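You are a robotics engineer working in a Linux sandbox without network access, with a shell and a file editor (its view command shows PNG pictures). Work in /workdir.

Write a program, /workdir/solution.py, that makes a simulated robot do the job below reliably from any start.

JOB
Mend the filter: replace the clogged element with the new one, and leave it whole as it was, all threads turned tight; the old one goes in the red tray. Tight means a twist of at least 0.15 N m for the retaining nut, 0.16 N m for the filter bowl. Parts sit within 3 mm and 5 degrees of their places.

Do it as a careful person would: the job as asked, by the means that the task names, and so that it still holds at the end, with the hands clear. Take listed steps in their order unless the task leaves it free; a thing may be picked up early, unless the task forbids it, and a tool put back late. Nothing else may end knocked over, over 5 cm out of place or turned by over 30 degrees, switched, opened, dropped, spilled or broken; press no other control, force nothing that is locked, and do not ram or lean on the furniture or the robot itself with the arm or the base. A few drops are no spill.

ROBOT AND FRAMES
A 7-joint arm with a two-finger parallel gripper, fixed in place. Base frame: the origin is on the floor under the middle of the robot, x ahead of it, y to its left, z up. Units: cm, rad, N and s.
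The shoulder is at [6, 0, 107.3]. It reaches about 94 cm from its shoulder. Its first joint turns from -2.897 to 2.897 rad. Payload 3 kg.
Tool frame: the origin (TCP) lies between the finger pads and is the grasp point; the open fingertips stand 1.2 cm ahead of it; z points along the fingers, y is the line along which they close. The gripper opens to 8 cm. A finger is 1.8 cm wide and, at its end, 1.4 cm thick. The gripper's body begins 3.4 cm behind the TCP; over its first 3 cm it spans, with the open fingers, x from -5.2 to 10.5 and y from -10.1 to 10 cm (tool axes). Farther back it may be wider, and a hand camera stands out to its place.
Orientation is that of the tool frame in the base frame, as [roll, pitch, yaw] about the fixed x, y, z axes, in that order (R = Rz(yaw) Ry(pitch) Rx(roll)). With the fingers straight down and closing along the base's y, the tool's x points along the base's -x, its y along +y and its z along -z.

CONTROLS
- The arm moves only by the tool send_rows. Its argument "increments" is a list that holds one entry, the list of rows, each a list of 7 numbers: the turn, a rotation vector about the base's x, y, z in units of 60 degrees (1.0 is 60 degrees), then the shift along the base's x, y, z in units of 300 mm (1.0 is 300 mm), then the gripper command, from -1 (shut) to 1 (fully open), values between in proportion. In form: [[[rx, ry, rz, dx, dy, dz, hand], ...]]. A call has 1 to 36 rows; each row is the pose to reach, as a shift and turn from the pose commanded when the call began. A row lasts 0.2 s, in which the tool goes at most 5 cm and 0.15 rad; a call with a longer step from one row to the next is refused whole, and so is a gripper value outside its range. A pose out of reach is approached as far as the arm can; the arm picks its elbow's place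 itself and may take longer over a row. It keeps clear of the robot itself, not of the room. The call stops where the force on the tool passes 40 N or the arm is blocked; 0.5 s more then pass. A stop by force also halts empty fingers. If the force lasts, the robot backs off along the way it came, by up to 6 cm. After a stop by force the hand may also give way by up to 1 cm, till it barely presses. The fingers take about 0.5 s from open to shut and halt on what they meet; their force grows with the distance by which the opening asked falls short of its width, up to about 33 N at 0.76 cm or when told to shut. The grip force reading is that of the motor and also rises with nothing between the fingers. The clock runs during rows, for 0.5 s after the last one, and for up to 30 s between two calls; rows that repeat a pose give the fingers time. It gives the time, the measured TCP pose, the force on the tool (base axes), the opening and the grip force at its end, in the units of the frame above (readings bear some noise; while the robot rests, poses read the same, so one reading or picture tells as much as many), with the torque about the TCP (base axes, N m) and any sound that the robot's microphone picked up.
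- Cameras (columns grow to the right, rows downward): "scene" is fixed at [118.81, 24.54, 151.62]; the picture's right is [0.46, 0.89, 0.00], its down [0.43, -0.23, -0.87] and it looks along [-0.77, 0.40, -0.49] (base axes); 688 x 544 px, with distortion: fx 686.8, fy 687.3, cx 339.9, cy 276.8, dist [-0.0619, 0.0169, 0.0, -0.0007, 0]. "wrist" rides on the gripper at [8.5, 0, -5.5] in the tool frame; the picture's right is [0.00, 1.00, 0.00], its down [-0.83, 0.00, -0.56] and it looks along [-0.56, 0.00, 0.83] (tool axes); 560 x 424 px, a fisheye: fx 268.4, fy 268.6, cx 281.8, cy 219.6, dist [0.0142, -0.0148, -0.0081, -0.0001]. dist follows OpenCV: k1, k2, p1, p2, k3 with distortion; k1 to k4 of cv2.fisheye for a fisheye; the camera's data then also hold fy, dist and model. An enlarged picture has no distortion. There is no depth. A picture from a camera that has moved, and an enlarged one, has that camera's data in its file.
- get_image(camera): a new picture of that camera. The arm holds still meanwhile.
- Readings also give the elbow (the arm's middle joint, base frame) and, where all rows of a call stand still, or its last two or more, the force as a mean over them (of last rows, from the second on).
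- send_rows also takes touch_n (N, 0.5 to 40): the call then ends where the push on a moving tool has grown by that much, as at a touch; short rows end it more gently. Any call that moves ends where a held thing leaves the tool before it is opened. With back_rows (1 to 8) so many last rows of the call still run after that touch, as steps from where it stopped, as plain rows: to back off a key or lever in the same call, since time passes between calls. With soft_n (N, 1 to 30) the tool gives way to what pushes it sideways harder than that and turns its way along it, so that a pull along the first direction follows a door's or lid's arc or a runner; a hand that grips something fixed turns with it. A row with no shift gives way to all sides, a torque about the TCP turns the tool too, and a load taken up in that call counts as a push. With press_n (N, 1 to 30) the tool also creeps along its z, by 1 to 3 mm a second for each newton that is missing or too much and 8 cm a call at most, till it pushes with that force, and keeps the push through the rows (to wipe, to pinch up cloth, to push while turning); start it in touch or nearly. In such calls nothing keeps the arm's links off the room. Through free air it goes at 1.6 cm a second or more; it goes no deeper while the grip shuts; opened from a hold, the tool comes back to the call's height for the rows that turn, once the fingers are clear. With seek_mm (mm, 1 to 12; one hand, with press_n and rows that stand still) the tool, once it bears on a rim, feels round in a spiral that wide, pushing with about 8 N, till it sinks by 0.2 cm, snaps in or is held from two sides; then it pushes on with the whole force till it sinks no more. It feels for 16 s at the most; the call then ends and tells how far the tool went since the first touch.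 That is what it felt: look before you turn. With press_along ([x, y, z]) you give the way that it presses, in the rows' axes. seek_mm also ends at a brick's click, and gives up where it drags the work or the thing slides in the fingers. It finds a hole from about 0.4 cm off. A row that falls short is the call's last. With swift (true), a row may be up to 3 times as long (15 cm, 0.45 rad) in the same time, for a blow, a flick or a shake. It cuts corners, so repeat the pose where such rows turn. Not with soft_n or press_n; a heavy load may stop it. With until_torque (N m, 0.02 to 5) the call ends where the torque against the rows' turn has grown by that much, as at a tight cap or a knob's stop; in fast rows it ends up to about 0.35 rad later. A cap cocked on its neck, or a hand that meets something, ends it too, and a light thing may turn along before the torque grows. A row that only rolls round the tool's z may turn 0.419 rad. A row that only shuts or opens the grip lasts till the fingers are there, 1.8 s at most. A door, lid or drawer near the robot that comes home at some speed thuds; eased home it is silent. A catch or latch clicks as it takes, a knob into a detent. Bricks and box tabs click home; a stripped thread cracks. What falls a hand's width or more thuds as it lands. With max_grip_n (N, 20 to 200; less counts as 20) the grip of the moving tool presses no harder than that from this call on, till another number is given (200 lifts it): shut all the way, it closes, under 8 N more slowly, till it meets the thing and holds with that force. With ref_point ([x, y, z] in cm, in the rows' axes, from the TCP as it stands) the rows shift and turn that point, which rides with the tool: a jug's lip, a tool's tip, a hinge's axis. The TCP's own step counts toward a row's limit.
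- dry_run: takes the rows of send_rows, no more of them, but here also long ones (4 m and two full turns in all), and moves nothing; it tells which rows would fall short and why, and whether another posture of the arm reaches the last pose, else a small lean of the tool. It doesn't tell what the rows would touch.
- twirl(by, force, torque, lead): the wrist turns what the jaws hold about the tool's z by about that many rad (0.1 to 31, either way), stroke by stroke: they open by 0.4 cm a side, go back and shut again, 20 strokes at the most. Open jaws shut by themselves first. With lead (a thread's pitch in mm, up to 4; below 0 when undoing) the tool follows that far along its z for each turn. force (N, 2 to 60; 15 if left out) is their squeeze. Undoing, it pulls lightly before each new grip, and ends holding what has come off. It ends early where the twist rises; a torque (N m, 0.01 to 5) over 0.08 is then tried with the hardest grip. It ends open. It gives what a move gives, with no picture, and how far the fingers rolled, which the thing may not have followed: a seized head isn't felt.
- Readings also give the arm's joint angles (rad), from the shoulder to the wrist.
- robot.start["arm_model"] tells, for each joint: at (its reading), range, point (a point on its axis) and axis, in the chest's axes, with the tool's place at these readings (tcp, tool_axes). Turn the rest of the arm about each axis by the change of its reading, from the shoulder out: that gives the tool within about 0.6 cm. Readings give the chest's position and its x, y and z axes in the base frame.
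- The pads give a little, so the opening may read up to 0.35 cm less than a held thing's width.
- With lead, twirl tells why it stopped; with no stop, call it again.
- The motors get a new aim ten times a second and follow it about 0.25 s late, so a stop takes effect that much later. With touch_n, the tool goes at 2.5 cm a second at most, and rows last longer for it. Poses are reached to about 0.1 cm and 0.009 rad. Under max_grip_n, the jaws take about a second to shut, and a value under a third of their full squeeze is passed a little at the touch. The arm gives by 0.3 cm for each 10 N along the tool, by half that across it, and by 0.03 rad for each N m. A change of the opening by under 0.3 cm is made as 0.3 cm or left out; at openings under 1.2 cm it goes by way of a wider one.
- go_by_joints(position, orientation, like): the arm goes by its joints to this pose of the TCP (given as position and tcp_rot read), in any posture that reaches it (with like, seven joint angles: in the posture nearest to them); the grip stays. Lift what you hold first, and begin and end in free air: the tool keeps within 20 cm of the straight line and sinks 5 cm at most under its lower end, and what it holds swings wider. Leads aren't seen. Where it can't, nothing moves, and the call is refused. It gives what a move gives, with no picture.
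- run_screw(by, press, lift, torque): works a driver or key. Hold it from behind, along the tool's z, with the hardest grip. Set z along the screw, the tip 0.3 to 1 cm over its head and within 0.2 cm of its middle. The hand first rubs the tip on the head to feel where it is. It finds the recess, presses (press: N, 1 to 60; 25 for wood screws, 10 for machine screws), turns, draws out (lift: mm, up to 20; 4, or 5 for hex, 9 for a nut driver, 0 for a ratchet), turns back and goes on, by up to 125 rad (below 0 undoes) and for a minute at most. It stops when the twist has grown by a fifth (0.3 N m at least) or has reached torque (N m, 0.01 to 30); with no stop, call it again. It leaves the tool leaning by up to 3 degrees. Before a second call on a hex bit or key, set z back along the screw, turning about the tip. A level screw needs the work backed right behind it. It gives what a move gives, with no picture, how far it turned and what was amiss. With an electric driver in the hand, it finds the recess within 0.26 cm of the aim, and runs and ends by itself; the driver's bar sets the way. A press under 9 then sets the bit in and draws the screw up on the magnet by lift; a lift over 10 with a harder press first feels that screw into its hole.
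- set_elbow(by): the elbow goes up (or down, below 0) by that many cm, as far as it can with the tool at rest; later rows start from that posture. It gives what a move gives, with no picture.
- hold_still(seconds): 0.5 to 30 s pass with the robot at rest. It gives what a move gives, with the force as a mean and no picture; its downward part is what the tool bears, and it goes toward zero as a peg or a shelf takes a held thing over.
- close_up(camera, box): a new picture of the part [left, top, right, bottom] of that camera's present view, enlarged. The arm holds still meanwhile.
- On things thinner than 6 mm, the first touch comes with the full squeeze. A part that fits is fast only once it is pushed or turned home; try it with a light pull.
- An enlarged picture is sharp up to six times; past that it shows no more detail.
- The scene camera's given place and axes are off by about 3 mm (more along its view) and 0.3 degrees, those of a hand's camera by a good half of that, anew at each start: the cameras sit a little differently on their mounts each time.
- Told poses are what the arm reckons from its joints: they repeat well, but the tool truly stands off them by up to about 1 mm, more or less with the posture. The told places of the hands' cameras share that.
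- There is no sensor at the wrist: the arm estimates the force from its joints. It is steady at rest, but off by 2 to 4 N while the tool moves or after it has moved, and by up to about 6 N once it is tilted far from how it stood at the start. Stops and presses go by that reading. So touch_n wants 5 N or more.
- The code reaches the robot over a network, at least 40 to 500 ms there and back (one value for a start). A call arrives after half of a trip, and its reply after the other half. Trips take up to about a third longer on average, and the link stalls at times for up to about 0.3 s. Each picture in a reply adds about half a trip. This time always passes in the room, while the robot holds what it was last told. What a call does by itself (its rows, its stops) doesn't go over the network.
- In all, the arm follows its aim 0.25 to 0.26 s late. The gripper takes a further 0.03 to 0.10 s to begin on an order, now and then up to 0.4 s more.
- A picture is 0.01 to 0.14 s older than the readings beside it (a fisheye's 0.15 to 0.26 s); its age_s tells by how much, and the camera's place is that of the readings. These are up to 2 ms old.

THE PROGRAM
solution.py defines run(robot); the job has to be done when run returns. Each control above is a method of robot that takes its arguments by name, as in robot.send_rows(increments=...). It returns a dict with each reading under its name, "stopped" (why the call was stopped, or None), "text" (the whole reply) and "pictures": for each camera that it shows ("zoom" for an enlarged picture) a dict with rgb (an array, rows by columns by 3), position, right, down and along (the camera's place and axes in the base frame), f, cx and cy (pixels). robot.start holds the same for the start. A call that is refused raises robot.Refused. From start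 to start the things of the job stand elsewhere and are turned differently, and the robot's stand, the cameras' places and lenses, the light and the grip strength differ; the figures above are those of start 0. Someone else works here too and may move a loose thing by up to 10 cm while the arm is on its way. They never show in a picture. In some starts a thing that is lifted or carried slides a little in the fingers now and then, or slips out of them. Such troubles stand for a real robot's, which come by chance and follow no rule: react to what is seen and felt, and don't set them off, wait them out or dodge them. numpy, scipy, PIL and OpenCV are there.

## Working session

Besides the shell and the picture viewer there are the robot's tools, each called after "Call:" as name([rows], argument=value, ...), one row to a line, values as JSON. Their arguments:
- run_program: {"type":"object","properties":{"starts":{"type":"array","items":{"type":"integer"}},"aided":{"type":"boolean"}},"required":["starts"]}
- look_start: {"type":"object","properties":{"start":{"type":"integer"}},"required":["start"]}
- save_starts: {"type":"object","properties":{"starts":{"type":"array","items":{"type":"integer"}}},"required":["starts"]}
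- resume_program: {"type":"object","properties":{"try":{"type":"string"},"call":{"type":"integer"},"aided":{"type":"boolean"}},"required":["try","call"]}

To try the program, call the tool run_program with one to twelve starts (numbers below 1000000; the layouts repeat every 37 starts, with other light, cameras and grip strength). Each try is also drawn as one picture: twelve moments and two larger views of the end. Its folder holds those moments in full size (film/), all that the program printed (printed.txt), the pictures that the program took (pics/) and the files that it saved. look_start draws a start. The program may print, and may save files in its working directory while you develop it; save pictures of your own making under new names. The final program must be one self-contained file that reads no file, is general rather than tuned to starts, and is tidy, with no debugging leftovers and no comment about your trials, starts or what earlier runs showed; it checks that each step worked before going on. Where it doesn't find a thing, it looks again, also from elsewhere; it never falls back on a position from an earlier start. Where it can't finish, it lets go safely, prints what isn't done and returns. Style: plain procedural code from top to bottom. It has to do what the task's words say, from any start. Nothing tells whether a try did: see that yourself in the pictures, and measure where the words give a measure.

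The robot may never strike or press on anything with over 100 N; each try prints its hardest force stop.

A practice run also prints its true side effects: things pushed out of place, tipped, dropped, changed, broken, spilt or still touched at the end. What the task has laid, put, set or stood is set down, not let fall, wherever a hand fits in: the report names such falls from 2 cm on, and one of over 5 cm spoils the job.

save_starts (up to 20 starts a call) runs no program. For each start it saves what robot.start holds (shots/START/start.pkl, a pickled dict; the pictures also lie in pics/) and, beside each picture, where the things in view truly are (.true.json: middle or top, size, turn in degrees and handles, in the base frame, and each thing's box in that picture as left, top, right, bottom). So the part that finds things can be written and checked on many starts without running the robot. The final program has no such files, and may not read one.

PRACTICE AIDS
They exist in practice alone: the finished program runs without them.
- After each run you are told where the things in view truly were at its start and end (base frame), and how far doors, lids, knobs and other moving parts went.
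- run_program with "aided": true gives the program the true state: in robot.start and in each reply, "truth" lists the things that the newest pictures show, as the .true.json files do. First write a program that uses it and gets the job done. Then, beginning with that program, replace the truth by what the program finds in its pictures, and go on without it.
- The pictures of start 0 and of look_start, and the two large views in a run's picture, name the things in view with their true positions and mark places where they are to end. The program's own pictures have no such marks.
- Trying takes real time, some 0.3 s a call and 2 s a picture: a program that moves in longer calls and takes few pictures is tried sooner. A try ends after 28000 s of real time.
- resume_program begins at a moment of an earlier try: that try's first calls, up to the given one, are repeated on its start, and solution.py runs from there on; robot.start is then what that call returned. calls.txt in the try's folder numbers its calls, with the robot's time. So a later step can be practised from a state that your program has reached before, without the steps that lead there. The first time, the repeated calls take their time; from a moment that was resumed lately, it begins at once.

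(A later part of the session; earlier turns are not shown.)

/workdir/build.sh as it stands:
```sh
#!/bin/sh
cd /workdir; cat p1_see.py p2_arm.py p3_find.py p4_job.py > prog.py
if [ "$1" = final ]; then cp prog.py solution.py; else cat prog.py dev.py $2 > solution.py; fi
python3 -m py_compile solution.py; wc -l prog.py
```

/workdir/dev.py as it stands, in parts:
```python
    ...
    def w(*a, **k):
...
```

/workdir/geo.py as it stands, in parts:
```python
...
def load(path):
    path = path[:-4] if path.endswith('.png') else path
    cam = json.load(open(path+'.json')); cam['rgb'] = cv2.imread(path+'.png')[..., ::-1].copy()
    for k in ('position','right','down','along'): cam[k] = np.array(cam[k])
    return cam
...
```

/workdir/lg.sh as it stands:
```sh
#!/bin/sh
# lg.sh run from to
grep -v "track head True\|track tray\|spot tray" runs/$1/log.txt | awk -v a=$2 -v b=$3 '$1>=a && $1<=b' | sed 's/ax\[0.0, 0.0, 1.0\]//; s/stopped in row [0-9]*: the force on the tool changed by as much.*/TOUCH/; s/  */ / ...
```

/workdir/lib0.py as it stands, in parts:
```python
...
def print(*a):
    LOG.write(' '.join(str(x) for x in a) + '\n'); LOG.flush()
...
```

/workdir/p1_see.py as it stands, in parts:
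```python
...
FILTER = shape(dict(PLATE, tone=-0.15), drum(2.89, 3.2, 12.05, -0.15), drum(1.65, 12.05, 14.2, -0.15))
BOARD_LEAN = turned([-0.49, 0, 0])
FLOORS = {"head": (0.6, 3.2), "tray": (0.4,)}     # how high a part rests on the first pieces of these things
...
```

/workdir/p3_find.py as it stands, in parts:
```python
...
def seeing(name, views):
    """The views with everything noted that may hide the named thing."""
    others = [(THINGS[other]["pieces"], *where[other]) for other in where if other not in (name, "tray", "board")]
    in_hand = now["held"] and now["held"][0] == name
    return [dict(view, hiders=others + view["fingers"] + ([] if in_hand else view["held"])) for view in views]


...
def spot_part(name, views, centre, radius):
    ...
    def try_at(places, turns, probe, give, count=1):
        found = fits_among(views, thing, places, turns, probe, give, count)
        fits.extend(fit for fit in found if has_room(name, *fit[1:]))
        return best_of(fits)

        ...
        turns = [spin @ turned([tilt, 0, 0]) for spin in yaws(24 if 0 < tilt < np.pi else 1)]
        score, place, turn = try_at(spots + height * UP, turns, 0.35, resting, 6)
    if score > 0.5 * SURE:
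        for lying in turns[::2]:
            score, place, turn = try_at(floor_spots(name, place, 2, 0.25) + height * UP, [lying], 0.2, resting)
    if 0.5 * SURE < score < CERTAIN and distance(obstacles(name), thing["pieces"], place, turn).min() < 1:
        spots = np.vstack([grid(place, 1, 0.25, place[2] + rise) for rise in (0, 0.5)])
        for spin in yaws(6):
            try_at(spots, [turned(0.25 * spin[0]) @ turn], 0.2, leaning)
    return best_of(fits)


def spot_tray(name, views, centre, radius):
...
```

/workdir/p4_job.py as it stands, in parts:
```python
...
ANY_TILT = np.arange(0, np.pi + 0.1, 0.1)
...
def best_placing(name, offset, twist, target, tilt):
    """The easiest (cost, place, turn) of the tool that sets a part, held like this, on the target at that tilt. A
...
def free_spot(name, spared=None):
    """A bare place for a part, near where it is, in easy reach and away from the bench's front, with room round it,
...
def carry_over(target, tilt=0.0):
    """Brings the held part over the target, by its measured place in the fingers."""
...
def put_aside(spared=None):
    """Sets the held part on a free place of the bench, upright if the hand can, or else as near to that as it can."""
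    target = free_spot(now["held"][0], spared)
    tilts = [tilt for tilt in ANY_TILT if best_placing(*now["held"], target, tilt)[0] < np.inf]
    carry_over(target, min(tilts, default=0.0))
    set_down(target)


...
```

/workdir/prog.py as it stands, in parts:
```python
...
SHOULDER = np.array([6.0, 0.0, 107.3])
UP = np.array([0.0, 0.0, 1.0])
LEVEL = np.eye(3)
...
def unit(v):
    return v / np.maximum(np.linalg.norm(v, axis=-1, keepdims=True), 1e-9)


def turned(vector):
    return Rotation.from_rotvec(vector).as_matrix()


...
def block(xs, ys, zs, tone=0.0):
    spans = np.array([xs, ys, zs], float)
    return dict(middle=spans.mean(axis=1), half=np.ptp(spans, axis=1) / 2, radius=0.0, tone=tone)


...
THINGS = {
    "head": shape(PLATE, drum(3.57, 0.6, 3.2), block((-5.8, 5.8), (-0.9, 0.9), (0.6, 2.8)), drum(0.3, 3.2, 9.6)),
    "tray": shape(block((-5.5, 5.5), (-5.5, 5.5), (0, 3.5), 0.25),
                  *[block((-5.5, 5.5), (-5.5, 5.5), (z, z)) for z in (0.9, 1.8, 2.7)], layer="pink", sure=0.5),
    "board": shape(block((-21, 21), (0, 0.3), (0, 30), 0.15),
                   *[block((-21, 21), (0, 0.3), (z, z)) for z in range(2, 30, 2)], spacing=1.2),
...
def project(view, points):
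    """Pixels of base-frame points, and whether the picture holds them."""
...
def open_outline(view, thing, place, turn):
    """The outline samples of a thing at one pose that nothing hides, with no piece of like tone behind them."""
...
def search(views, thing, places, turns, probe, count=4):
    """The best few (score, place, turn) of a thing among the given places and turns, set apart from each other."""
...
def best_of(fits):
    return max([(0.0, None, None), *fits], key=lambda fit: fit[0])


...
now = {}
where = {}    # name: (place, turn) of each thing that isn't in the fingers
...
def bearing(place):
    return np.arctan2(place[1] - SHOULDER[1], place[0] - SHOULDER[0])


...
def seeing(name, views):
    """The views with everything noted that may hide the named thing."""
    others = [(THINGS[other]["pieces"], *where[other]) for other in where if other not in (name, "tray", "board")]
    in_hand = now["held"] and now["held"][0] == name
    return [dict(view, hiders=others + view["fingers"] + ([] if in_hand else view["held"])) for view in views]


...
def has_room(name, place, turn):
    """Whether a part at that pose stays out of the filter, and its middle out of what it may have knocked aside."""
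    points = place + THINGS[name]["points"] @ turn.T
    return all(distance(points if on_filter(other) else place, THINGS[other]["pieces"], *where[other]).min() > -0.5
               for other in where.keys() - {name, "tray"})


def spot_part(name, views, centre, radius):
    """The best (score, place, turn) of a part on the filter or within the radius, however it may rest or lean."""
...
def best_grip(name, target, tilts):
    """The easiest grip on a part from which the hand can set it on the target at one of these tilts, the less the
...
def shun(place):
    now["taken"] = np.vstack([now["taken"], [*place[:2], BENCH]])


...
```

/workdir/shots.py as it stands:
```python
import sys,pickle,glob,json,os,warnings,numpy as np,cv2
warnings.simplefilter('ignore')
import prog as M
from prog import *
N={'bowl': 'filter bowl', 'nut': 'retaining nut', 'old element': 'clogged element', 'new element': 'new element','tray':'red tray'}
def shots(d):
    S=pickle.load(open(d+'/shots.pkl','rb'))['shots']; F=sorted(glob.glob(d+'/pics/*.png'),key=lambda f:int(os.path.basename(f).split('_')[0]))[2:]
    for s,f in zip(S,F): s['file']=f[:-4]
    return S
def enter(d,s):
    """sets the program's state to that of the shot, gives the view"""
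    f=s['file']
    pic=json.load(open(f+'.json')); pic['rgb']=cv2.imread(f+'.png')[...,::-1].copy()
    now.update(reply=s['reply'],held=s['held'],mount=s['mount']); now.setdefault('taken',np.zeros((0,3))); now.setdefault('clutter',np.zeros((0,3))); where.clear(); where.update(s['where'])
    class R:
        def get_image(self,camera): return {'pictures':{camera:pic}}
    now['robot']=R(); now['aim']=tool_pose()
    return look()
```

```bash
cd /workdir && cat > /tmp/show.py <<'EOF'
import sys; sys.path.insert(0,'/workdir')
from shots import *
rows=[]
for d,t in (('runs/050_start88',669.6),('runs/048_start2345',474.0)):
    SS=shots(d); S=[s for s in SS if s['reply']['time_s']<t+0.06 and s['camera']=='wrist'][-4:]
    tiles=[]
    for s in S:
        v=enter(d,s); tr=[q['truth'].get(N['old element']) for q in S if q['truth'].get(N['old element'])][0]
        c=np.array(tr['centre']); u,w,_=project(v,c[None]); u,w=int(u[0]),int(w[0])
        im=cv2.resize(v['rgb'][w-50:w+50,u-50:u+50],None,fx=3,fy=3,interpolation=cv2.INTER_CUBIC)
        R=turned(UP*np.radians(tr['yaw']))@turned([np.pi/2,0,0])
        pts,ac,tone=open_outline(seeing('old element',[v])[0],THINGS['old element'],c,R)
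        a,b,_=project(v,pts)
        for x,y in zip(a,b): cv2.circle(im,(int((x-u+50.5)*3),int((y-w+50.5)*3)),1,(0,255,0),-1)
        tiles.append(im)
    rows.append(np.hstack(tiles))
cv2.imwrite('/workdir/v/intray.png',np.vstack(rows)[...,::-1])
EOF
python3 /tmp/show.py
```

```text
(no output)
```

View /workdir/v/intray.png

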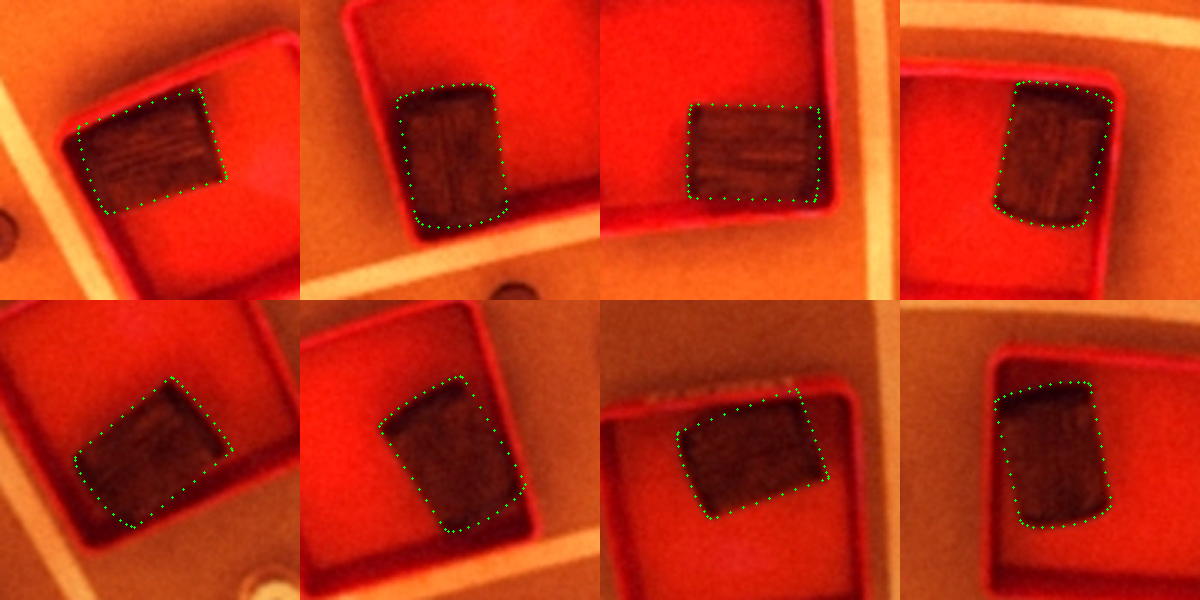

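```bash
cd /workdir && sed -i 's/s\*5\.2/s*float(os.environ.get("IN",5.2))/g' intray.py && R="050_start88 048_start2345 036_start97 039_start54 050_start65 050_start54 038_start88 021_start20"; (IN=4.4 python3 intray.py w $R > /tmp/a.txt) & (IN=4.7 python3 intray.py w $R > /tmp/w.txt); wait; cat /tmp/a.txt; echo; cat /tmp/w.txt
```

```text
w 050_start88 640.2 score 0.63 tilt 110 true 90 err [-0.1  0.1  0.6] 5s
w 050_start88 669.6 score 0.64 tilt 79 true 90 err [-0.2 -0.   0.7] 6s
w 050_start88 734.5 score 0.68 tilt 102 true 90 err [-0.2  0.3  1.1] 6s
w 048_start2345 456.2 score 0.67 tilt 92 true 90 err [-0.  -0.   0.1] 6s
w 048_start2345 474.0 score 0.71 tilt 91 true 90 err [-0.1 -0.  -0. ] 5s
w 048_start2345 1042.9 score 0.69 tilt 87 true 90 err [-0.1 -0.  -0.1] 6s
w 036_start97 610.2 score 0.80 tilt 90 true 90 err [-0.  -0.1  0. ] 5s
w 036_start97 702.7 score 0.81 tilt 90 true 90 err [-0.1 -0.1  0. ] 5s
w 036_start97 739.1 score 0.80 tilt 90 true 90 err [-0.  -0.1  0.1] 5s
w 039_start54 530.5 score 0.78 tilt 90 true 90 err [-0.  -0.   0.1] 5s
w 039_start54 550.3 score 0.84 tilt 90 true 90 err [-0.  -0.   0.1] 5s
w 050_start65 604.4 score 0.74 tilt 0 true 0 err [0. 0. 0.] 5s
w 050_start65 1593.2 score 0.94 tilt 0 true 0 err [0.  0.1 0. ] 4s
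w 050_start54 583.4 score 0.76 tilt 1 true 0 err [ 0.1 -0.   0.1] 4s
w 038_start88 575.1 score 0.62 tilt 90 true 89 err [ 0.1 -0.1 -0. ] 5s
w 038_start88 740.5 score 0.85 tilt 90 true 90 err [ 0.1 -0.  -0. ] 5s
w 038_start88 927.5 score 0.82 tilt 90 true 90 err [ 0.1  0.  -0. ] 5s
w 021_start20 497.0 score 0.77 tilt 90 true 90 err [ 0.2 -0.1  0. ] 5s
w 021_start20 514.2 score 0.83 tilt 89 true 90 err [ 0.3 -0.1  0.1] 4s
w 021_start20 530.8 score 0.83 tilt 90 true 90 err [ 0.2 -0.1  0. ] 3s

w 050_start88 640.2 score 0.64 tilt 93 true 90 err [ 0.  -0.   0.5] 4s
w 050_start88 669.6 score 0.63 tilt 78 true 90 err [-0.1  0.3  1. ] 4s
w 050_start88 734.5 score 0.61 tilt 104 true 90 err [-0.2  0.   0.5] 4s
w 048_start2345 456.2 score 0.62 tilt 88 true 90 err [-0.   0.   0.1] 4s
w 048_start2345 474.0 score 0.67 tilt 90 true 90 err [-0. -0.  0.] 5s
w 048_start2345 1042.9 score 0.64 tilt 88 true 90 err [-0.1 -0.  -0. ] 4s
w 036_start97 610.2 score 0.61 tilt 89 true 90 err [-0.  -0.1 -0. ] 4s
w 036_start97 702.7 score 0.66 tilt 90 true 90 err [-0.1 -0.1  0. ] 4s
w 036_start97 739.1 score 0.66 tilt 90 true 90 err [-0.   0.2  0.1] 6s
w 039_start54 530.5 score 0.78 tilt 89 true 90 err [-0.  -0.   0.1] 5s
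w 039_start54 550.3 score 0.84 tilt 90 true 90 err [-0.  -0.   0.1] 5s
w 050_start65 604.4 score 0.74 tilt 0 true 0 err [0.  0.1 0.1] 6s
w 050_start65 1593.2 score 0.94 tilt 0 true 0 err [0.  0.1 0. ] 4s
w 050_start54 583.4 score 0.76 tilt 0 true 0 err [ 0.1 -0.   0. ] 4s
w 038_start88 575.1 score 0.62 tilt 90 true 89 err [ 0.1 -0.1 -0. ] 6s
w 038_start88 740.5 score 0.85 tilt 90 true 90 err [ 0.1 -0.  -0. ] 5s
w 038_start88 927.5 score 0.82 tilt 90 true 90 err [ 0.1  0.  -0. ] 5s
w 021_start20 497.0 score 0.77 tilt 90 true 90 err [ 0.2 -0.1  0. ] 4s
w 021_start20 514.2 score 0.83 tilt 89 true 90 err [ 0.3 -0.1  0.1] 5s
w 021_start20 530.8 score 0.83 tilt 90 true 90 err [ 0.2 -0.1  0. ] 4s
```

```bash
cd /workdir && cat > lean.py <<'EOF'
import sys,time,re
from shots import *
IN=4.4
WALLS=[block((-5.5,5.5),sorted((s*IN,s*5.5)),(0,3.5)) for s in(-1,1)]+[block(sorted((s*IN,s*5.5)),(-5.5,5.5),(0,3.5)) for s in(-1,1)]
_s=M.seeing
def seeing2(name,views):
    return [dict(v,hiders=v['hiders']+[(WALLS,*where['tray'])]) for v in _s(name,views)]
M.seeing=seeing2
_bf=M.fits_among; allf=[]
def bf(views,thing,places,turns,probe,give,*a,**k):
    r=_bf(views,thing,places,turns,probe,give,*a,**k); allf.extend((give[3]>0.1,f) for f in r); return r
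M.fits_among=bf
jobs=[]
for f in sorted(glob.glob('runs/0[345]*/log.txt')):
    d=os.path.dirname(f)
    if not os.path.exists(d+'/shots.pkl'): continue
    seen={}
    for l in open(f):
        m=re.search(r'spot (bowl|nut|old element|new element) \((0\.\d+).*true (\[.*\]) tilt (\d+)',l)
        if m and float(m[2])<0.76 and float(l.split()[0])>200:
            key=(m[1],m[3]); seen[key]=seen.get(key,0)+1
            if seen[key]<=(3 if '050_start88' in d else 1): jobs.append((d,m[1],float(l.split()[0]),float(m[2])))
k=int(sys.argv[1])
for d,want,t,old in jobs[k::2]:
    SS=shots(d); S=[s for s in SS if s['reply']['time_s']<t+0.06 and s['camera']=='wrist'][-4:]
    try:
        views=[enter(d,s) for s in S]; tr=[s['truth'].get(N[want]) for s in S if s['truth'].get(N[want])][0]
    except Exception as e: continue
    allf.clear(); spot_part(want,views,np.r_[np.array(tr['centre'][:2])+[2.2,1.3],74],7)
    out=[]
    for lean in (False,True):
        sc,p,R=best_of(f for l,f in allf if l==lean and M.has_room(want,*f[1:]))
        out.append('%.2f err %.1f tilt %3d'%(sc,np.linalg.norm(p-tr['centre']),np.degrees(np.arccos(np.clip(R[2,2],-1,1)))) if p is not None else '-')
    print('%-14s %6.0f %-11s was %.2f true tilt %3d | rest %s | lean %s'%(d[5:],t,want,old,tr['tilt'],*out),flush=True)
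EOF
timeout 500 python3 lean.py 0 > /tmp/a.txt & timeout 500 python3 lean.py 1 > /tmp/w.txt; wait; cat /tmp/a.txt /tmp/w.txt | sort
```

```text
031_start57       651 nut         was 0.60 true tilt 100 | rest 0.95 err 0.3 tilt  98 | lean -
031_start57       834 nut         was 0.75 true tilt  99 | rest 1.00 err 0.2 tilt  99 | lean -
031_start57      1048 nut         was 0.60 true tilt  99 | rest 0.87 err 0.3 tilt  98 | lean -
031_start57      1398 nut         was 0.60 true tilt  99 | rest 0.76 err 0.2 tilt  98 | lean -
031_start57      1598 nut         was 0.60 true tilt  99 | rest 0.75 err 0.2 tilt  99 | lean -
031_start60       580 new element was 0.47 true tilt   0 | rest 0.91 err 0.2 tilt   0 | lean -
036_start80       236 bowl        was 0.38 true tilt  90 | rest 0.23 err 74.3 tilt  89 | lean 0.19 err 87.4 tilt  11
036_start84       233 bowl        was 0.71 true tilt   0 | rest 0.71 err 0.1 tilt   0 | lean 0.17 err 11.6 tilt  14
036_start84       671 new element was 0.42 true tilt  95 | rest 0.71 err 0.2 tilt  91 | lean 0.70 err 0.1 tilt  96
036_start97       610 old element was 0.63 true tilt  90 | rest 0.80 err 0.1 tilt  90 | lean -
038_start101      607 new element was 0.59 true tilt   0 | rest 0.51 err 0.1 tilt   0 | lean 0.59 err 0.6 tilt  13
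038_start108      539 old element was 0.66 true tilt   0 | rest 0.67 err 0.1 tilt   0 | lean 0.49 err 0.6 tilt  13
038_start88       575 old element was 0.62 true tilt  89 | rest 0.62 err 0.2 tilt  90 | lean 0.61 err 0.2 tilt  91
038_start88      1114 old element was 0.70 true tilt 180 | rest 0.70 err 0.2 tilt   0 | lean -
038_start88      1422 nut         was 0.73 true tilt  99 | rest 0.58 err 0.1 tilt  99 | lean -
038_start97       746 new element was 0.75 true tilt  96 | rest 0.69 err 0.2 tilt  88 | lean 0.75 err 0.1 tilt  83
038_start97       868 new element was 0.44 true tilt  96 | rest 0.69 err 0.1 tilt  91 | lean 0.74 err 0.1 tilt  96
039_start54       530 old element was 0.59 true tilt  90 | rest 0.78 err 0.1 tilt  89 | lean -
039_start65       676 new element was 0.39 true tilt  90 | rest 0.84 err 0.1 tilt  89 | lean -
039_start88       226 bowl        was 0.47 true tilt  90 | rest 0.86 err 0.1 tilt  89 | lean 0.12 err 12.7 tilt  16
039_start88       846 old element was 0.75 true tilt   0 | rest 0.74 err 0.1 tilt   0 | lean -
039_start88       918 new element was 0.65 true tilt   0 | rest 0.65 err 0.1 tilt   0 | lean -
039_start88       989 new element was 0.45 true tilt  90 | rest 0.76 err 0.0 tilt  90 | lean -
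039_start97       614 old element was 0.72 true tilt   0 | rest 0.80 err 0.1 tilt   0 | lean -
040_start65       683 new element was 0.75 true tilt  90 | rest 0.84 err 0.1 tilt  89 | lean -
041_start54       536 old element was 0.54 true tilt  90 | rest 0.76 err 0.1 tilt  90 | lean -
043_start12       732 old element was 0.59 true tilt  90 | rest 0.59 err 0.2 tilt  89 | lean -
043_start3        636 old element was 0.70 true tilt  90 | rest 0.70 err 0.2 tilt  90 | lean -
043_start3        695 new element was 0.74 true tilt  90 | rest 0.74 err 0.1 tilt  89 | lean -
043_start3        790 bowl        was 0.74 true tilt   0 | rest 0.74 err 0.1 tilt   0 | lean 0.29 err 18.3 tilt  10
043_start3        864 bowl        was 0.69 true tilt   0 | rest 0.69 err 0.1 tilt   0 | lean 0.26 err 19.6 tilt   8
043_start3       1001 bowl        was 0.74 true tilt   0 | rest 0.74 err 0.1 tilt   0 | lean 0.23 err 18.8 tilt   9
044_start20       767 bowl        was 0.64 true tilt   0 | rest 0.58 err 0.1 tilt   0 | lean 0.67 err 0.8 tilt  16
044_start20       842 bowl        was 0.73 true tilt   0 | rest 0.73 err 0.1 tilt   0 | lean 0.68 err 0.3 tilt   5
044_start27       280 nut         was 0.49 true tilt   0 | rest 0.17 err 11.4 tilt 179 | lean -
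044_start3        729 bowl        was 0.67 true tilt   0 | rest 0.66 err 0.1 tilt   0 | lean -
044_start3        814 old element was 0.75 true tilt  90 | rest 0.75 err 0.1 tilt  90 | lean -
044_start3        875 new element was 0.74 true tilt  90 | rest 0.74 err 0.0 tilt  90 | lean -
048_start2345     456 old element was 0.56 true tilt  90 | rest 0.66 err 0.1 tilt  90 | lean 0.67 err 0.1 tilt  91
048_start2687     256 bowl        was 0.75 true tilt   0 | rest 0.75 err 0.1 tilt   0 | lean 0.15 err 18.3 tilt  16
049_start2345     459 old element was 0.51 true tilt  90 | rest 0.60 err 0.1 tilt  89 | lean 0.61 err 0.1 tilt  87
049_start2345     547 old element was 0.75 true tilt  90 | rest 0.78 err 0.1 tilt  88 | lean -
050_start41       231 bowl        was 0.35 true tilt  90 | rest 0.10 err 85.3 tilt   3 | lean 0.21 err 85.0 tilt  14
050_start54       583 old element was 0.73 true tilt   0 | rest 0.76 err 0.1 tilt   0 | lean -
050_start54       717 new element was 0.50 true tilt  90 | rest 0.42 err 74.8 tilt  89 | lean -
050_start59       802 new element was 0.59 true tilt  90 | rest 0.89 err 0.0 tilt  89 | lean -
050_start65       604 old element was 0.68 true tilt   0 | rest 0.74 err 0.1 tilt   0 | lean 0.74 err 0.1 tilt   0
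050_start88       640 old element was 0.59 true tilt  90 | rest 0.62 err 0.0 tilt  90 | lean 0.63 err 0.6 tilt 110
050_start88       670 old element was 0.62 true tilt  90 | rest 0.52 err 0.1 tilt  90 | lean 0.64 err 0.7 tilt  78
050_start88       734 old element was 0.65 true tilt  90 | rest 0.52 err 0.0 tilt  89 | lean 0.68 err 1.2 tilt 102
```

```bash
cd /workdir && ./lg.sh 050_start54 660 960 175 | grep -v "track head\|height " | head -60; echo ======; grep -n "nut" runs/050_start59/log.txt | awk '$2>900 || $1>900' | grep "spot nut\|!" | cut -c1-150 | head -50
```

```text
 662.5 > put_on new element
 662.5 > stand_up new element
 662.5 grip [42.19,63.6,78.44] ax[-0.04,0.08,-1.0] roll -1.06 tilt 0.00
 672.3 track new element True 0.92 ([42.29,63.55,76.67] ax[0.0,-0.0,1.0]) true [42.2,63.6,76.6] tilt 0 yaw -104.0
 676.3 track new element True 0.94 ([42.32,63.49,76.67] ax[0.0,-0.0,1.0]) true [42.2,63.6,76.6] tilt 0 yaw -104.0
 680.1 track new element True 0.84 ([42.33,63.45,76.67] ax[0.0,-0.0,1.0]) true [42.2,63.6,76.6] tilt 0 yaw -104.0
 683.9 reached new element [42.35,63.52,78.45]
 687.5 hold None 3.93 40.50
 693.4 free spot new element [45.73,64.02,74.0]
 695.1 DROP new element ([36.6,66.92,88.08] ax[-0.12,-0.36,0.92])
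 698.0 * send_rows (36.37 66.30 89.76) op 0.00 F (0.20 -1.60 -0.10) T 0.34 q3 0.5 q7 -0.7 el 127 heard: thud,thud
 699.1 ! put_on Mishap('the new element slipped out of the fingers')
 699.1 > recover
 701.6 > find new element [36.62,66.92,88.08]
 717.2 spot new element (0.50 [47.92,83.86,76.33] ax[1.0,-0.02,-0.05]) true [-30.5,15.9,2.0] tilt 90 yaw 29.0
 754.9 spot new element (0.48 [48.04,84.01,76.02] ax[1.0,0.0,-0.0]) true [-30.5,15.9,2.0] tilt 90 yaw 29.0
 775.0 spot new element (0.42 [62.69,81.98,75.97] ax[-1.0,0.03,0.0]) true [-30.5,15.9,2.0] tilt 90 yaw 29.0
 816.5 spot new element (0.31 [66.57,80.31,76.04] ax[1.0,-0.0,-0.0]) true [-30.5,15.9,2.0] tilt 90 yaw 29.0
 837.1 spot new element (0.40 [7.07,70.74,76.01] ax[1.0,-0.02,-0.0]) true [-30.5,15.9,2.0] tilt 90 yaw 29.0
 879.5 spot new element (0.64 [12.42,72.29,76.91] ax[0.7,-0.72,-0.01]) true [-30.5,15.9,2.0] tilt 90 yaw 29.0
 879.5 > put_on new element
 879.5 > stand_up new element
 879.5 free spot new element [45.73,64.02,74.0]
 879.5 > make_room new element
 879.5 ! stand_up Mishap('the hand had no room to take the new element')
 879.5 ! put_on Mishap('the hand had no room to take the new element')
 879.5 > recover
 912.1 > face [29.73,68.02,73.99]
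 916.6 * go_by_joints (24.12 51.94 109.99) op 2.99 F (0.00 -0.50 -0.40) T 0.12 q3 0.3 q7 -0.0 el 139 
 916.6 > find new element [12.42,72.29,76.91]
 929.3 spot new element (0.43 [11.05,68.16,77.04] ax[-0.1,-0.95,-0.31]) true [-30.5,15.9,2.0] tilt 90 yaw 29.0
======
173:1117.3    free spot nut [26.66, 67.96, 74.0]
183:1153.1   spot nut (1.00 [24.05, 69.26, 75.0] ax[-0.0, -0.0, -1.0]) true [24.1, 69.3, 74.9] tilt 180 yaw -12.0
187:1153.1    free spot nut [26.66, 67.96, 74.0]
195:1183.5     free spot nut [26.66, 67.96, 74.0]
200:1220.2      spot nut (0.99 [26.76, 67.58, 75.48] ax[-0.25, 0.96, -0.15]) true [26.9, 67.6, 75.4] tilt 99 yaw -165.0
201:1220.2    free spot nut [26.66, 67.96, 74.0]
209:1264.5     free spot nut [26.66, 67.96, 74.0]
214:1295.3      spot nut (1.00 [26.65, 68.44, 75.49] ax[0.0, 0.99, -0.15]) true [26.7, 68.4, 75.4] tilt 99 yaw 180.0
215:1295.3    free spot nut [26.66, 67.96, 74.0]
223:1344.3     free spot nut [26.66, 67.96, 74.0]
228:1377.3      spot nut (1.00 [26.62, 68.45, 75.46] ax[-0.01, 0.99, -0.15]) true [26.7, 68.5, 75.4] tilt 99 yaw -180.0
236:1419.1   spot nut (0.99 [26.62, 68.47, 75.45] ax[0.0, 0.99, -0.15]) true [26.7, 68.5, 75.4] tilt 99 yaw -180.0
240:1419.1    free spot nut [31.66, 67.96, 74.0]
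248:1464.8     free spot nut [31.66, 67.96, 74.0]
253:1498.9      spot nut (0.92 [31.33, 68.26, 75.48] ax[-0.5, 0.85, -0.15]) true [31.4, 68.3, 75.4] tilt 99 yaw -149.0
254:1498.9    free spot nut [31.66, 67.96, 74.0]
262:1543.4     free spot nut [31.66, 67.96, 74.0]
267:1574.5      spot nut (0.91 [31.46, 68.2, 75.47] ax[-0.5, 0.85, -0.14]) true [31.6, 68.2, 75.4] tilt 99 yaw -150.0
268:1574.5    free spot nut [31.66, 67.96, 74.0]
276:1615.0     free spot nut [31.66, 67.96, 74.0]
281:1648.6      spot nut (0.95 [31.55, 68.17, 75.48] ax[-0.47, 0.87, -0.14]) true [31.7, 68.2, 75.4] tilt 99 yaw -151.0
289:1686.6   spot nut (0.95 [31.57, 68.16, 75.43] ax[-0.49, 0.86, -0.14]) true [31.7, 68.2, 75.4] tilt 99 yaw -151.0
293:1686.6    free spot nut [28.66, 67.96, 74.0]
301:1732.4     free spot nut [28.66, 67.96, 74.0]
306:1763.7      spot nut (1.00 [28.65, 68.21, 75.46] ax[0.03, 0.99, -0.16]) true [28.7, 68.2, 75.4] tilt 99 yaw 179.0
307:1763.7    free spot nut [28.66, 67.96, 74.0]
315:1809.7     free spot nut [28.66, 67.96, 74.0]
320:1844.5      spot nut (0.99 [28.39, 68.3, 75.48] ax[-0.27, 0.95, -0.14]) true [28.5, 68.3, 75.4] tilt 99 yaw -164.0
321:1844.5    free spot nut [28.66, 67.96, 74.0]
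329:1889.4     free spot nut [28.66, 67.96, 74.0]
334:1920.8      spot nut (1.00 [28.6, 68.24, 75.42] ax[-0.01, 0.99, -0.16]) true [28.7, 68.2, 75.4] tilt 100 yaw -180.0
342:1961.6   spot nut (1.00 [28.62, 68.24, 75.45] ax[0.01, 0.99, -0.16]) true [28.7, 68.2, 75.4] tilt 100 yaw -180.0
346:1961.6    free spot nut [27.66, 67.96, 74.0]
354:2000.3     free spot nut [27.66, 67.96, 74.0]
359:2033.2      spot nut (1.00 [27.57, 68.32, 75.44] ax[-0.01, 0.99, -0.15]) true [27.7, 68.3, 75.4] tilt 99 yaw -179.0
360:2033.2    free spot nut [27.66, 67.96, 74.0]
368:2072.7     free spot nut [27.66, 67.96, 74.0]
373:2103.7      spot nut (1.00 [27.57, 68.48, 75.47] ax[-0.0, 0.99, -0.15]) true [27.6, 68.5, 75.4] tilt 99 yaw -180.0
374:2103.7    free spot nut [27.66, 67.96, 74.0]
382:2142.4     free spot nut [27.66, 67.96, 74.0]
387:2174.3      spot nut (1.00 [27.62, 68.54, 75.48] ax[0.0, 0.99, -0.15]) true [27.7, 68.5, 75.4] tilt 99 yaw 180.0
395:2211.3   spot nut (0.99 [27.62, 68.55, 75.46] ax[0.01, 0.99, -0.16]) true [27.7, 68.5, 75.4] tilt 99 yaw 180.0
399:2211.3    free spot nut [21.66, 67.96, 74.0]
407:2256.2     free spot nut [21.66, 67.96, 74.0]
412:2287.1      spot nut (1.00 [21.53, 68.39, 75.5] ax[-0.02, 0.99, -0.16]) true [21.6, 68.4, 75.4] tilt 99 yaw -178.0
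413:2287.1    free spot nut [21.66, 67.96, 74.0]
421:2328.4     free spot nut [21.66, 67.96, 74.0]
426:2361.3      spot nut (1.00 [21.56, 68.46, 75.47] ax[-0.02, 0.99, -0.16]) true [21.6, 68.5, 75.4] tilt 99 yaw -179.0
427:2361.3    free spot nut [21.66, 67.96, 74.0]
435:2404.2     free spot nut [21.66, 67.96, 74.0]
```

```bash
cd /workdir && ./lg.sh 050_start59 1150 1300 175 | grep -v "track head\|height \|track nut" | head -40; echo ...; ./lg.sh 050_start59 2440 2800 175 | grep "grip\|held\|spot nut"
```

```text
1153.1 spot nut (1.00 [24.05,69.26,75.0] ax[-0.0,-0.0,-1.0]) true [24.1,69.3,74.9] tilt 180 yaw -12.0
1153.1 > screw_on nut
1153.1 > put_on nut
1153.1 > stand_up nut
1153.1 free spot nut [26.66,67.96,74.0]
1153.1 grip [24.06,69.26,76.35] ax[0.17,0.62,-0.77] roll -3.13 tilt 2.00
1179.4 reached nut [24.08,69.34,76.38]
1183.5 hold None 3.09 40.40
1183.5 > put_aside
1183.5 free spot nut [26.66,67.96,74.0]
1192.7 held nut ([-0.91,0.0,1.04] ax[-0.65,-0.0,0.76]) score -0.39 ([26.65,67.98,80.09] ax[-0.23,0.88,-0.41]) true [26.7,68.1,80.1] tilt 114 yaw -164.0
1198.7 * send_rows (27.05 66.74 76.11) op 3.09 F (-1.40 -0.20 1.10) T -0.03 q3 0.5 q7 -0.5 el 120 TOUCH
1198.7 lower gap 0.05
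1201.6 > find nut [26.66,67.96,74.0]
1220.2 spot nut (0.99 [26.76,67.58,75.48] ax[-0.25,0.96,-0.15]) true [26.9,67.6,75.4] tilt 99 yaw -165.0
1220.2 free spot nut [26.66,67.96,74.0]
1220.2 grip [26.86,67.2,75.74] ax[-0.04,0.17,-0.98] roll -0.59 tilt 1.60
1261.0 reached nut [26.91,67.14,75.8]
1264.5 hold None 3.08 40.50
1264.5 > put_aside
1264.5 free spot nut [26.66,67.96,74.0]
1268.6 held nut ([-0.34,0.0,0.39] ax[-0.95,-0.0,0.33]) score -0.08 ([26.7,67.99,77.94] ax[0.0,1.0,0.07]) true [26.7,68.1,77.9] tilt 87 yaw -180.0
1274.3 * send_rows (26.74 67.53 75.80) op 3.08 F (-1.30 -1.10 1.00) T 0.04 q3 0.3 q7 -0.1 el 121 TOUCH
1274.3 lower gap -0.06
1277.1 > find nut [26.66,67.96,74.0]
1295.3 spot nut (1.00 [26.65,68.44,75.49] ax[0.0,0.99,-0.15]) true [26.7,68.4,75.4] tilt 99 yaw 180.0
1295.3 free spot nut [26.66,67.96,74.0]
1295.3 grip [26.65,68.05,75.76] ax[0.0,0.17,-0.98] roll -0.31 tilt 1.60
...
2475.8 spot nut (0.99 [20.95,68.5,75.45] ax[0.09,0.98,-0.17]) true [21.0,68.5,75.4] tilt 105 yaw -179.0
2475.8 free spot nut [0.66,67.96,74.0]
2475.8 grip [21.02,69.23,75.67] ax[-0.01,-0.09,-1.0] roll -3.26 tilt 0.90
2512.4 free spot nut [0.66,67.96,74.0]
2528.7 held nut ([-1.32,0.0,0.78] ax[1.0,-0.0,0.08]) score 1.00 ([0.81,68.0,84.75] ax[-0.76,0.19,0.62]) true [0.8,68.0,85.4] tilt 56 yaw -113.0
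2559.7 spot nut (0.97 [2.53,67.24,74.93] ax[-0.0,0.0,1.0]) true [2.6,67.2,74.9] tilt 0 yaw -122.0
2559.7 grip [2.52,67.24,75.98] ax[0.0,0.0,-1.0] roll -2.57 tilt 0.00
2595.1 held nut ([-0.1,-0.0,1.12] ax[0.0,0.01,-1.0]) score 0.96 ([14.66,77.93,85.17] ax[-0.01,-0.01,1.0]) true [14.6,77.9,85.2] tilt 0 yaw 178.0
2598.4 held nut ([-0.1,0.0,1.06] ax[0.0,0.01,-1.0]) score 0.96 ([14.68,78.08,85.2] ax[-0.01,-0.01,1.0]) true [14.7,78.1,85.2] tilt 0 yaw 178.0
```

```bash
cd /workdir && python3 - <<'EOF'
import re
def sub(f,a,b):
    s=open(f).read(); assert s.count(a)==1,(f,a,s.count(a)); open(f,'w').write(s.replace(a,b))
sub('p4_job.py','''    """Sets the held part on a free place of the bench, upright if the hand can, or else as near to that as it can."""
    target = free_spot(now["held"][0], spared)
    tilts = [tilt for tilt in ANY_TILT if best_placing(*now["held"], target, tilt)[0] < np.inf]
    carry_over(target, min(tilts, default=0.0))
''','''    """Sets the held part on a free place of the bench, as upright as the hand can. Tilts near lying count as one."""
    target = free_spot(now["held"][0], spared)
    costs = np.array([best_placing(*now["held"], target, tilt)[0] for tilt in ANY_TILT])
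    carry_over(target, ANY_TILT[np.argmin(costs + 1e4 * (ANY_TILT - np.clip(ANY_TILT - 1.2, 0, 0.5)))])
''')
sub('p1_see.py','''BOARD_LEAN = turned''','''TRAY_WALLS = [block(*spans, (0, 3.5)) for wall in ((-5.5, -4.4), (4.4, 5.5))     # with the shade that they cast
              for spans in itertools.permutations((wall, (-5.5, 5.5)))]
BOARD_LEAN = turned''')
sub('p3_find.py','''    others = [(THINGS[other]["pieces"], *where[other]) for other in where if other not in (name, "tray", "board")]
''','''    others = [(TRAY_WALLS if other == "tray" else THINGS[other]["pieces"], *where[other])
              for other in where if other not in (name, "board")]
''')
sub('p3_find.py','''            try_at(spots, [turned(0.25 * spin[0]) @ turn], 0.2, leaning)
    return best_of(fits)
''','''            try_at(spots, [turned(0.25 * spin[0]) @ turn], 0.2, leaning)
    best = best_of(fits)
    return best if best[0] > score + 0.2 else (best[0], place, turn)    # it leans only if that fits much better
''')
EOF
./build.sh x; cat mc4.py | head -50
```

```text
1199 prog.py
"""least tilt reachable in one grip for a part lying on a free spot, by its yaw against the way to the robot"""
import sys,pickle,glob,time,collections
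from shots import *
res=collections.defaultdict(list); T=[]
for d in sorted(glob.glob('runs/032_*'))[::2]:
    P=pickle.load(open(d+'/shots.pkl','rb')); S=P['shots']
    name=sys.argv[1].replace('_',' ')
    s=[s for s in S if s['held'] and s['held'][0]==name][-1]
    now.update(reply=s['reply'],held=None,taken=P['taken'],clutter=P['clutter'],barred=[])
    thing=THINGS[name]; tilt,h=thing['rests'][-1]
    for k in range(8):
        where.clear(); where.update(s['where']); where[name]=(where['head'][0]+8*where['head'][1][:,0],LEVEL)
        p=free_spot(name)+h*UP; R=turned(UP*(bearing(p)+np.pi+k*np.pi/4))@turned([0,tilt,0]); where[name]=(p,R)
        ok=ANY_TILT<0.9*np.arctan2(thing['pieces'][0]['radius'],thing['origin'])
        t=time.time(); g=best_grip(name,free_spot(name),ANY_TILT[ok|((ANY_TILT>1.5)&(ANY_TILT<tilt+0.1))]); T.append(time.time()-t)
        res[k*45].append(g and round(float(g[3]),1))
for k,v in res.items(): print(k,v)
print('cpu',np.percentile(T,[50,100]).round(1))
```

```bash
cd /workdir && cat > mc6.py <<'EOF'
"""grips needed to stand a lying part up, with ideal execution"""
import sys,pickle,glob,time,collections
from shots import *
name=sys.argv[1].replace('_',' '); new=sys.argv[2]=='new'
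for d in ['runs/050_start59']+sorted(glob.glob('runs/048_*'))[::3]:
    P=pickle.load(open(d+'/shots.pkl','rb')); S=P['shots']
    s=[s for s in S if s['held'] and s['held'][0]==name][-1]
    thing=THINGS[name]; rest,h=thing['rests'][-1]; out=[]
    for k in range(8):
        now.update(reply=s['reply'],held=None,taken=P['taken'],clutter=P['clutter'],barred=[])
        where.clear(); where.update(s['where']); where[name]=(where['head'][0]+8*where['head'][1][:,0],LEVEL)
        p=free_spot(name)+h*UP; where[name]=(p,turned(UP*(bearing(p)+np.pi+k*np.pi/4))@turned([0,rest,0]))
        lim=np.arctan2(thing['pieces'][0]['radius'],thing['origin']); ok=ANY_TILT<0.9*lim; n=0
        while n<4:
            n+=1; target=free_spot(name)
            g=best_grip(name,target,ANY_TILT[ok|((ANY_TILT>1.5)&(ANY_TILT<rest+0.1))])
            if not g: n='x'; break
            tcp,tool,end,_=g; held=(name,(where[name][0]-tcp)@tool*[1,0,1],tool.T@end)
            res=[best_placing(*held,target,t) for t in ANY_TILT]; costs=np.array([r[0] for r in res])
            i=np.argmin(costs+1e4*(ANY_TILT-new*np.clip(ANY_TILT-1.2,0,0.5)))
            if ANY_TILT[i]<lim*0.95: break
            ax=(res[i][2]@held[2])[:,2]
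            where[name]=(target+h*UP,turned(UP*np.arctan2(ax[1],ax[0]))@turned([0,rest,0]))
        else: n='>'
        out.append(n)
    print(name,sys.argv[2],d[5:],where['head'][0].round().tolist(),out,flush=True)
EOF
(timeout 280 python3 mc6.py nut old; timeout 250 python3 mc6.py new_element old) > /tmp/a.txt & (timeout 280 python3 mc6.py nut new;  timeout 250 python3 mc6.py new_element new) > /tmp/w.txt; wait; cat /tmp/a.txt /tmp/w.txt
```

```text
nut old 050_start59 [15.0, 78.0, 74.0] [1, 1, 1, 1, 2, '>', 1, 1]
nut old 048_start2003 [48.0, 20.0, 74.0] [1, 1, 1, 1, 1, 1, 1, 1]
nut old 048_start2345 [30.0, 68.0, 74.0] [1, 1, 1, '>', '>', '>', 1, 1]
nut old 048_start2687 [30.0, 73.0, 74.0] [1, 1, 1, 1, 1, '>', 1, 1]
nut old 048_start3029 [35.0, 63.0, 74.0] ['x', 'x', 'x', 'x', '>', 'x', '>', '>']
new element old 050_start59 [15.0, 78.0, 74.0] [1, 1, 1, 1, 1, 1, 1, 1]
new element old 048_start2003 [48.0, 20.0, 74.0] [1, 1, 1, 1, 1, 1, 1, 1]
new element old 048_start2345 [30.0, 68.0, 74.0] [1, 1, 1, 1, 1, 1, 1, 1]
new element old 048_start2687 [30.0, 73.0, 74.0] [1, '>', 1, 1, 1, 3, 1, 1]
new element old 048_start3029 [35.0, 63.0, 74.0] ['>', 'x', '>', '>', '>', 'x', '>', '>']
nut new 050_start59 [15.0, 78.0, 74.0] [1, 1, 1, 1, '>', 2, 1, 1]
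nut new 048_start2003 [48.0, 20.0, 74.0] [1, 1, 1, 1, 1, 1, 1, 1]
nut new 048_start2345 [30.0, 68.0, 74.0] [1, 1, 1, '>', '>', '>', 1, 1]
nut new 048_start2687 [30.0, 73.0, 74.0] [1, 1, 1, 1, 1, 2, 1, 1]
nut new 048_start3029 [35.0, 63.0, 74.0] ['x', 'x', '>', '>', '>', 'x', '>', '>']
new element new 050_start59 [15.0, 78.0, 74.0] [1, 1, 1, 1, 1, 1, 1, 1]
new element new 048_start2003 [48.0, 20.0, 74.0] [1, 1, 1, 1, 1, 1, 1, 1]
new element new 048_start2345 [30.0, 68.0, 74.0] [1, 1, 1, 1, 1, 1, 1, 1]
new element new 048_start2687 [30.0, 73.0, 74.0] [1, '>', 1, 1, 1, 3, 1, 1]
new element new 048_start3029 [35.0, 63.0, 74.0] ['>', 'x', '>', '>', '>', 'x', '>', '>']
```

```bash
cd /workdir && cat > mc7.py <<'EOF'
import sys,pickle,glob,time,collections
from shots import *
for d,name,k in (('runs/048_start2345','nut',4),('runs/050_start59','nut',4),('runs/048_start2687','new element',1),('runs/048_start3029','nut',4),('runs/048_start3029','new element',0)):
    P=pickle.load(open(d+'/shots.pkl','rb')); S=P['shots']
    s=[s for s in S if s['held'] and s['held'][0]==name][-1]
    thing=THINGS[name]; rest,h=thing['rests'][-1]
    now.update(reply=s['reply'],held=None,taken=P['taken'],clutter=P['clutter'],barred=[])
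    where.clear(); where.update(s['where']); where[name]=(where['head'][0]+8*where['head'][1][:,0],LEVEL)
    p=free_spot(name)+h*UP; where[name]=(p,turned(UP*(bearing(p)+np.pi+k*np.pi/4))@turned([0,rest,0]))
    lim=np.arctan2(thing['pieces'][0]['radius'],thing['origin']); ok=ANY_TILT<0.9*lim
    print(d,name,{k:v[0].round()[:2].tolist() for k,v in where.items()})
    for n in range(3):
        target=free_spot(name)
        g=best_grip(name,target,ANY_TILT[ok|((ANY_TILT>1.5)&(ANY_TILT<rest+0.1))])
        if not g: print('x'); break
        tcp,tool,end,_=g; held=(name,(where[name][0]-tcp)@tool*[1,0,1],tool.T@end)
        res=[best_placing(*held,target,t) for t in ANY_TILT]; costs=np.array([r[0] for r in res])
        i=np.argmin(costs+1e4*(ANY_TILT-np.clip(ANY_TILT-1.2,0,0.5)))
        ax=(res[i][2]@held[2])[:,2]
        print('  target',target.round()[:2],'planned %.1f chosen %.1f'%(g[3],ANY_TILT[i]),'away %.2f'%(ax@unit((target-SHOULDER)*[1,1,0])),'costs',costs[6:19].round(1).tolist())
        where[name]=(target+h*UP,turned(UP*np.arctan2(ax[1],ax[0]))@turned([0,rest,0]))
EOF
python3 mc7.py
```

```text
runs/048_start2345 nut {'head': [30.0, 68.0], 'board': [21.0, 87.0], 'tray': [15.0, 70.0], 'bowl': [45.0, 65.0], 'old element': [14.0, 67.0], 'new element': [30.0, 68.0], 'nut': [39.0, 58.0]}
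  target [39. 58.] planned 1.6 chosen 1.6 away 0.97 costs [inf, inf, inf, inf, inf, inf, inf, inf, inf, 10.1, 9.2, 10.4, 10.3]
  target [39. 58.] planned 1.6 chosen 1.7 away 0.96 costs [inf, inf, inf, inf, inf, inf, inf, inf, inf, inf, 9.8, 9.4, 10.6]
  target [39. 58.] planned 1.6 chosen 1.7 away 0.96 costs [inf, inf, inf, inf, inf, inf, inf, inf, inf, inf, 9.8, 9.4, 10.6]
runs/050_start59 nut {'head': [15.0, 78.0], 'board': [11.0, 94.0], 'tray': [-0.0, 80.0], 'bowl': [32.0, 80.0], 'old element': [-0.0, 79.0], 'new element': [15.0, 78.0], 'nut': [1.0, 68.0]}
  target [ 1. 68.] planned 1.6 chosen 1.7 away 0.99 costs [inf, inf, inf, inf, inf, inf, inf, 27.9, 21.8, 15.3, 10.1, 8.9, 10.7]
  target [ 1. 68.] planned 1.6 chosen 1.7 away 0.99 costs [inf, inf, inf, inf, inf, inf, inf, 27.9, 21.8, 15.3, 10.1, 8.9, 10.7]
  target [ 1. 68.] planned 1.6 chosen 1.7 away 0.99 costs [inf, inf, inf, inf, inf, inf, inf, 27.9, 21.8, 15.3, 10.1, 8.9, 10.7]
runs/048_start2687 new element {'head': [30.0, 73.0], 'board': [26.0, 94.0], 'tray': [15.0, 75.0], 'bowl': [44.0, 65.0], 'nut': [16.0, 63.0], 'old element': [15.0, 75.0], 'new element': [37.0, 63.0]}
  target [37. 63.] planned 1.6 chosen 1.6 away -0.76 costs [inf, inf, inf, inf, inf, inf, inf, inf, inf, inf, 8.1, inf, inf]
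  target [37. 63.] planned 1.6 chosen 1.6 away -0.76 costs [inf, inf, inf, inf, inf, inf, inf, inf, inf, inf, 8.2, inf, inf]
  target [37. 63.] planned 1.6 chosen 1.6 away -0.76 costs [inf, inf, inf, inf, inf, inf, inf, inf, inf, inf, 8.2, inf, inf]
runs/048_start3029 nut {'head': [35.0, 63.0], 'board': [28.0, 90.0], 'tray': [20.0, 65.0], 'bowl': [51.0, 54.0], 'old element': [20.0, 65.0], 'new element': [35.0, 63.0], 'nut': [48.0, 63.0]}
  target [48. 63.] planned 1.7 chosen 1.7 away 0.99 costs [inf, inf, inf, inf, inf, inf, inf, inf, inf, inf, inf, 14.2, inf]
  target [48. 63.] planned 1.7 chosen 1.7 away 0.99 costs [inf, inf, inf, inf, inf, inf, inf, inf, inf, inf, inf, 14.2, inf]
  target [48. 63.] planned 1.7 chosen 1.7 away 0.99 costs [inf, inf, inf, inf, inf, inf, inf, inf, inf, inf, inf, 14.2, inf]
runs/048_start3029 new element {'head': [35.0, 63.0], 'board': [28.0, 90.0], 'tray': [20.0, 65.0], 'bowl': [51.0, 54.0], 'nut': [21.0, 53.0], 'old element': [20.0, 65.0], 'new element': [48.0, 63.0]}
  target [48. 63.] planned 1.6 chosen 1.7 away -0.32 costs [inf, inf, inf, inf, inf, inf, inf, inf, 14.4, 14.3, 10.1, 8.6, 9.1]
  target [48. 63.] planned 1.6 chosen 1.6 away -0.32 costs [inf, inf, inf, inf, inf, inf, 14.9, 14.2, 11.0, 8.9, 8.4, 11.9, inf]
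  target [48. 63.] planned 1.6 chosen 1.6 away -0.32 costs [inf, inf, inf, inf, inf, inf, 14.9, 14.2, 11.0, 8.9, 8.4, 11.9, inf]
```

```bash
cd /workdir && cat > mc6.py <<'EOF'
"""grips needed to stand a lying part up, with ideal execution"""
import sys,pickle,glob,time,collections
from shots import *
every=int(sys.argv[1])
for d,name,ks in (('runs/048_start2345','nut',(3,4,5)),('runs/050_start59','nut',(4,5)),('runs/048_start2687','new element',(1,5)),('runs/048_start3029','nut',(2,4,6)),('runs/048_start3029','new element',(0,2,4,6))):
    P=pickle.load(open(d+'/shots.pkl','rb')); S=P['shots']
    s=[s for s in S if s['held'] and s['held'][0]==name][-1]
    thing=THINGS[name]; rest,h=thing['rests'][-1]; out=[]
    for k in ks:
        now.update(reply=s['reply'],held=None,taken=P['taken'],clutter=P['clutter'],barred=[])
        where.clear(); where.update(s['where']); where[name]=(where['head'][0]+8*where['head'][1][:,0],LEVEL)
        p=free_spot(name)+h*UP; where[name]=(p,turned(UP*(bearing(p)+np.pi+k*np.pi/4))@turned([0,rest,0]))
        lim=np.arctan2(thing['pieces'][0]['radius'],thing['origin']); ok=ANY_TILT<0.9*lim; n=0; last=None
        while n<18:
            if n and n%every==0: shun(where[name][0])
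            n+=1; target=free_spot(name)
            g=best_grip(name,target,ANY_TILT[ok|((ANY_TILT>1.5)&(ANY_TILT<rest+0.1))])
            if not g: n='x%d'%n; break
            tcp,tool,end,_=g; held=(name,(where[name][0]-tcp)@tool*[1,0,1],tool.T@end)
            res=[best_placing(*held,target,t) for t in ANY_TILT]; costs=np.array([r[0] for r in res])
            i=np.argmin(costs+1e4*(ANY_TILT-np.clip(ANY_TILT-1.2,0,0.5)))
            if ANY_TILT[i]<lim*0.95: break
            ax=(res[i][2]@held[2])[:,2]
            where[name]=(target+h*UP,turned(UP*np.arctan2(ax[1],ax[0]))@turned([0,rest,0]))
        else: n='>'
        out.append(n)
    print(name,every,d[5:],out,flush=True)
EOF
timeout 400 python3 mc6.py 3 > /tmp/a.txt & timeout 400 python3 mc6.py 1 > /tmp/w.txt; wait; cat /tmp/a.txt /tmp/w.txt
```

```text
nut 3 048_start2345 [7, 7, 7]
nut 3 050_start59 [4, 2]
new element 3 048_start2687 [6, 3]
nut 3 048_start3029 ['x4', 'x4', 'x4']
new element 3 048_start3029 ['x7', 'x7', 'x7', 'x7']
nut 1 048_start2345 [3, 3, 3]
nut 1 050_start59 [2, 2]
new element 1 048_start2687 [3, 3]
nut 1 048_start3029 ['x2', 'x2', 'x2']
new element 1 048_start3029 ['x3', 'x3', 'x3', 'x3']
```

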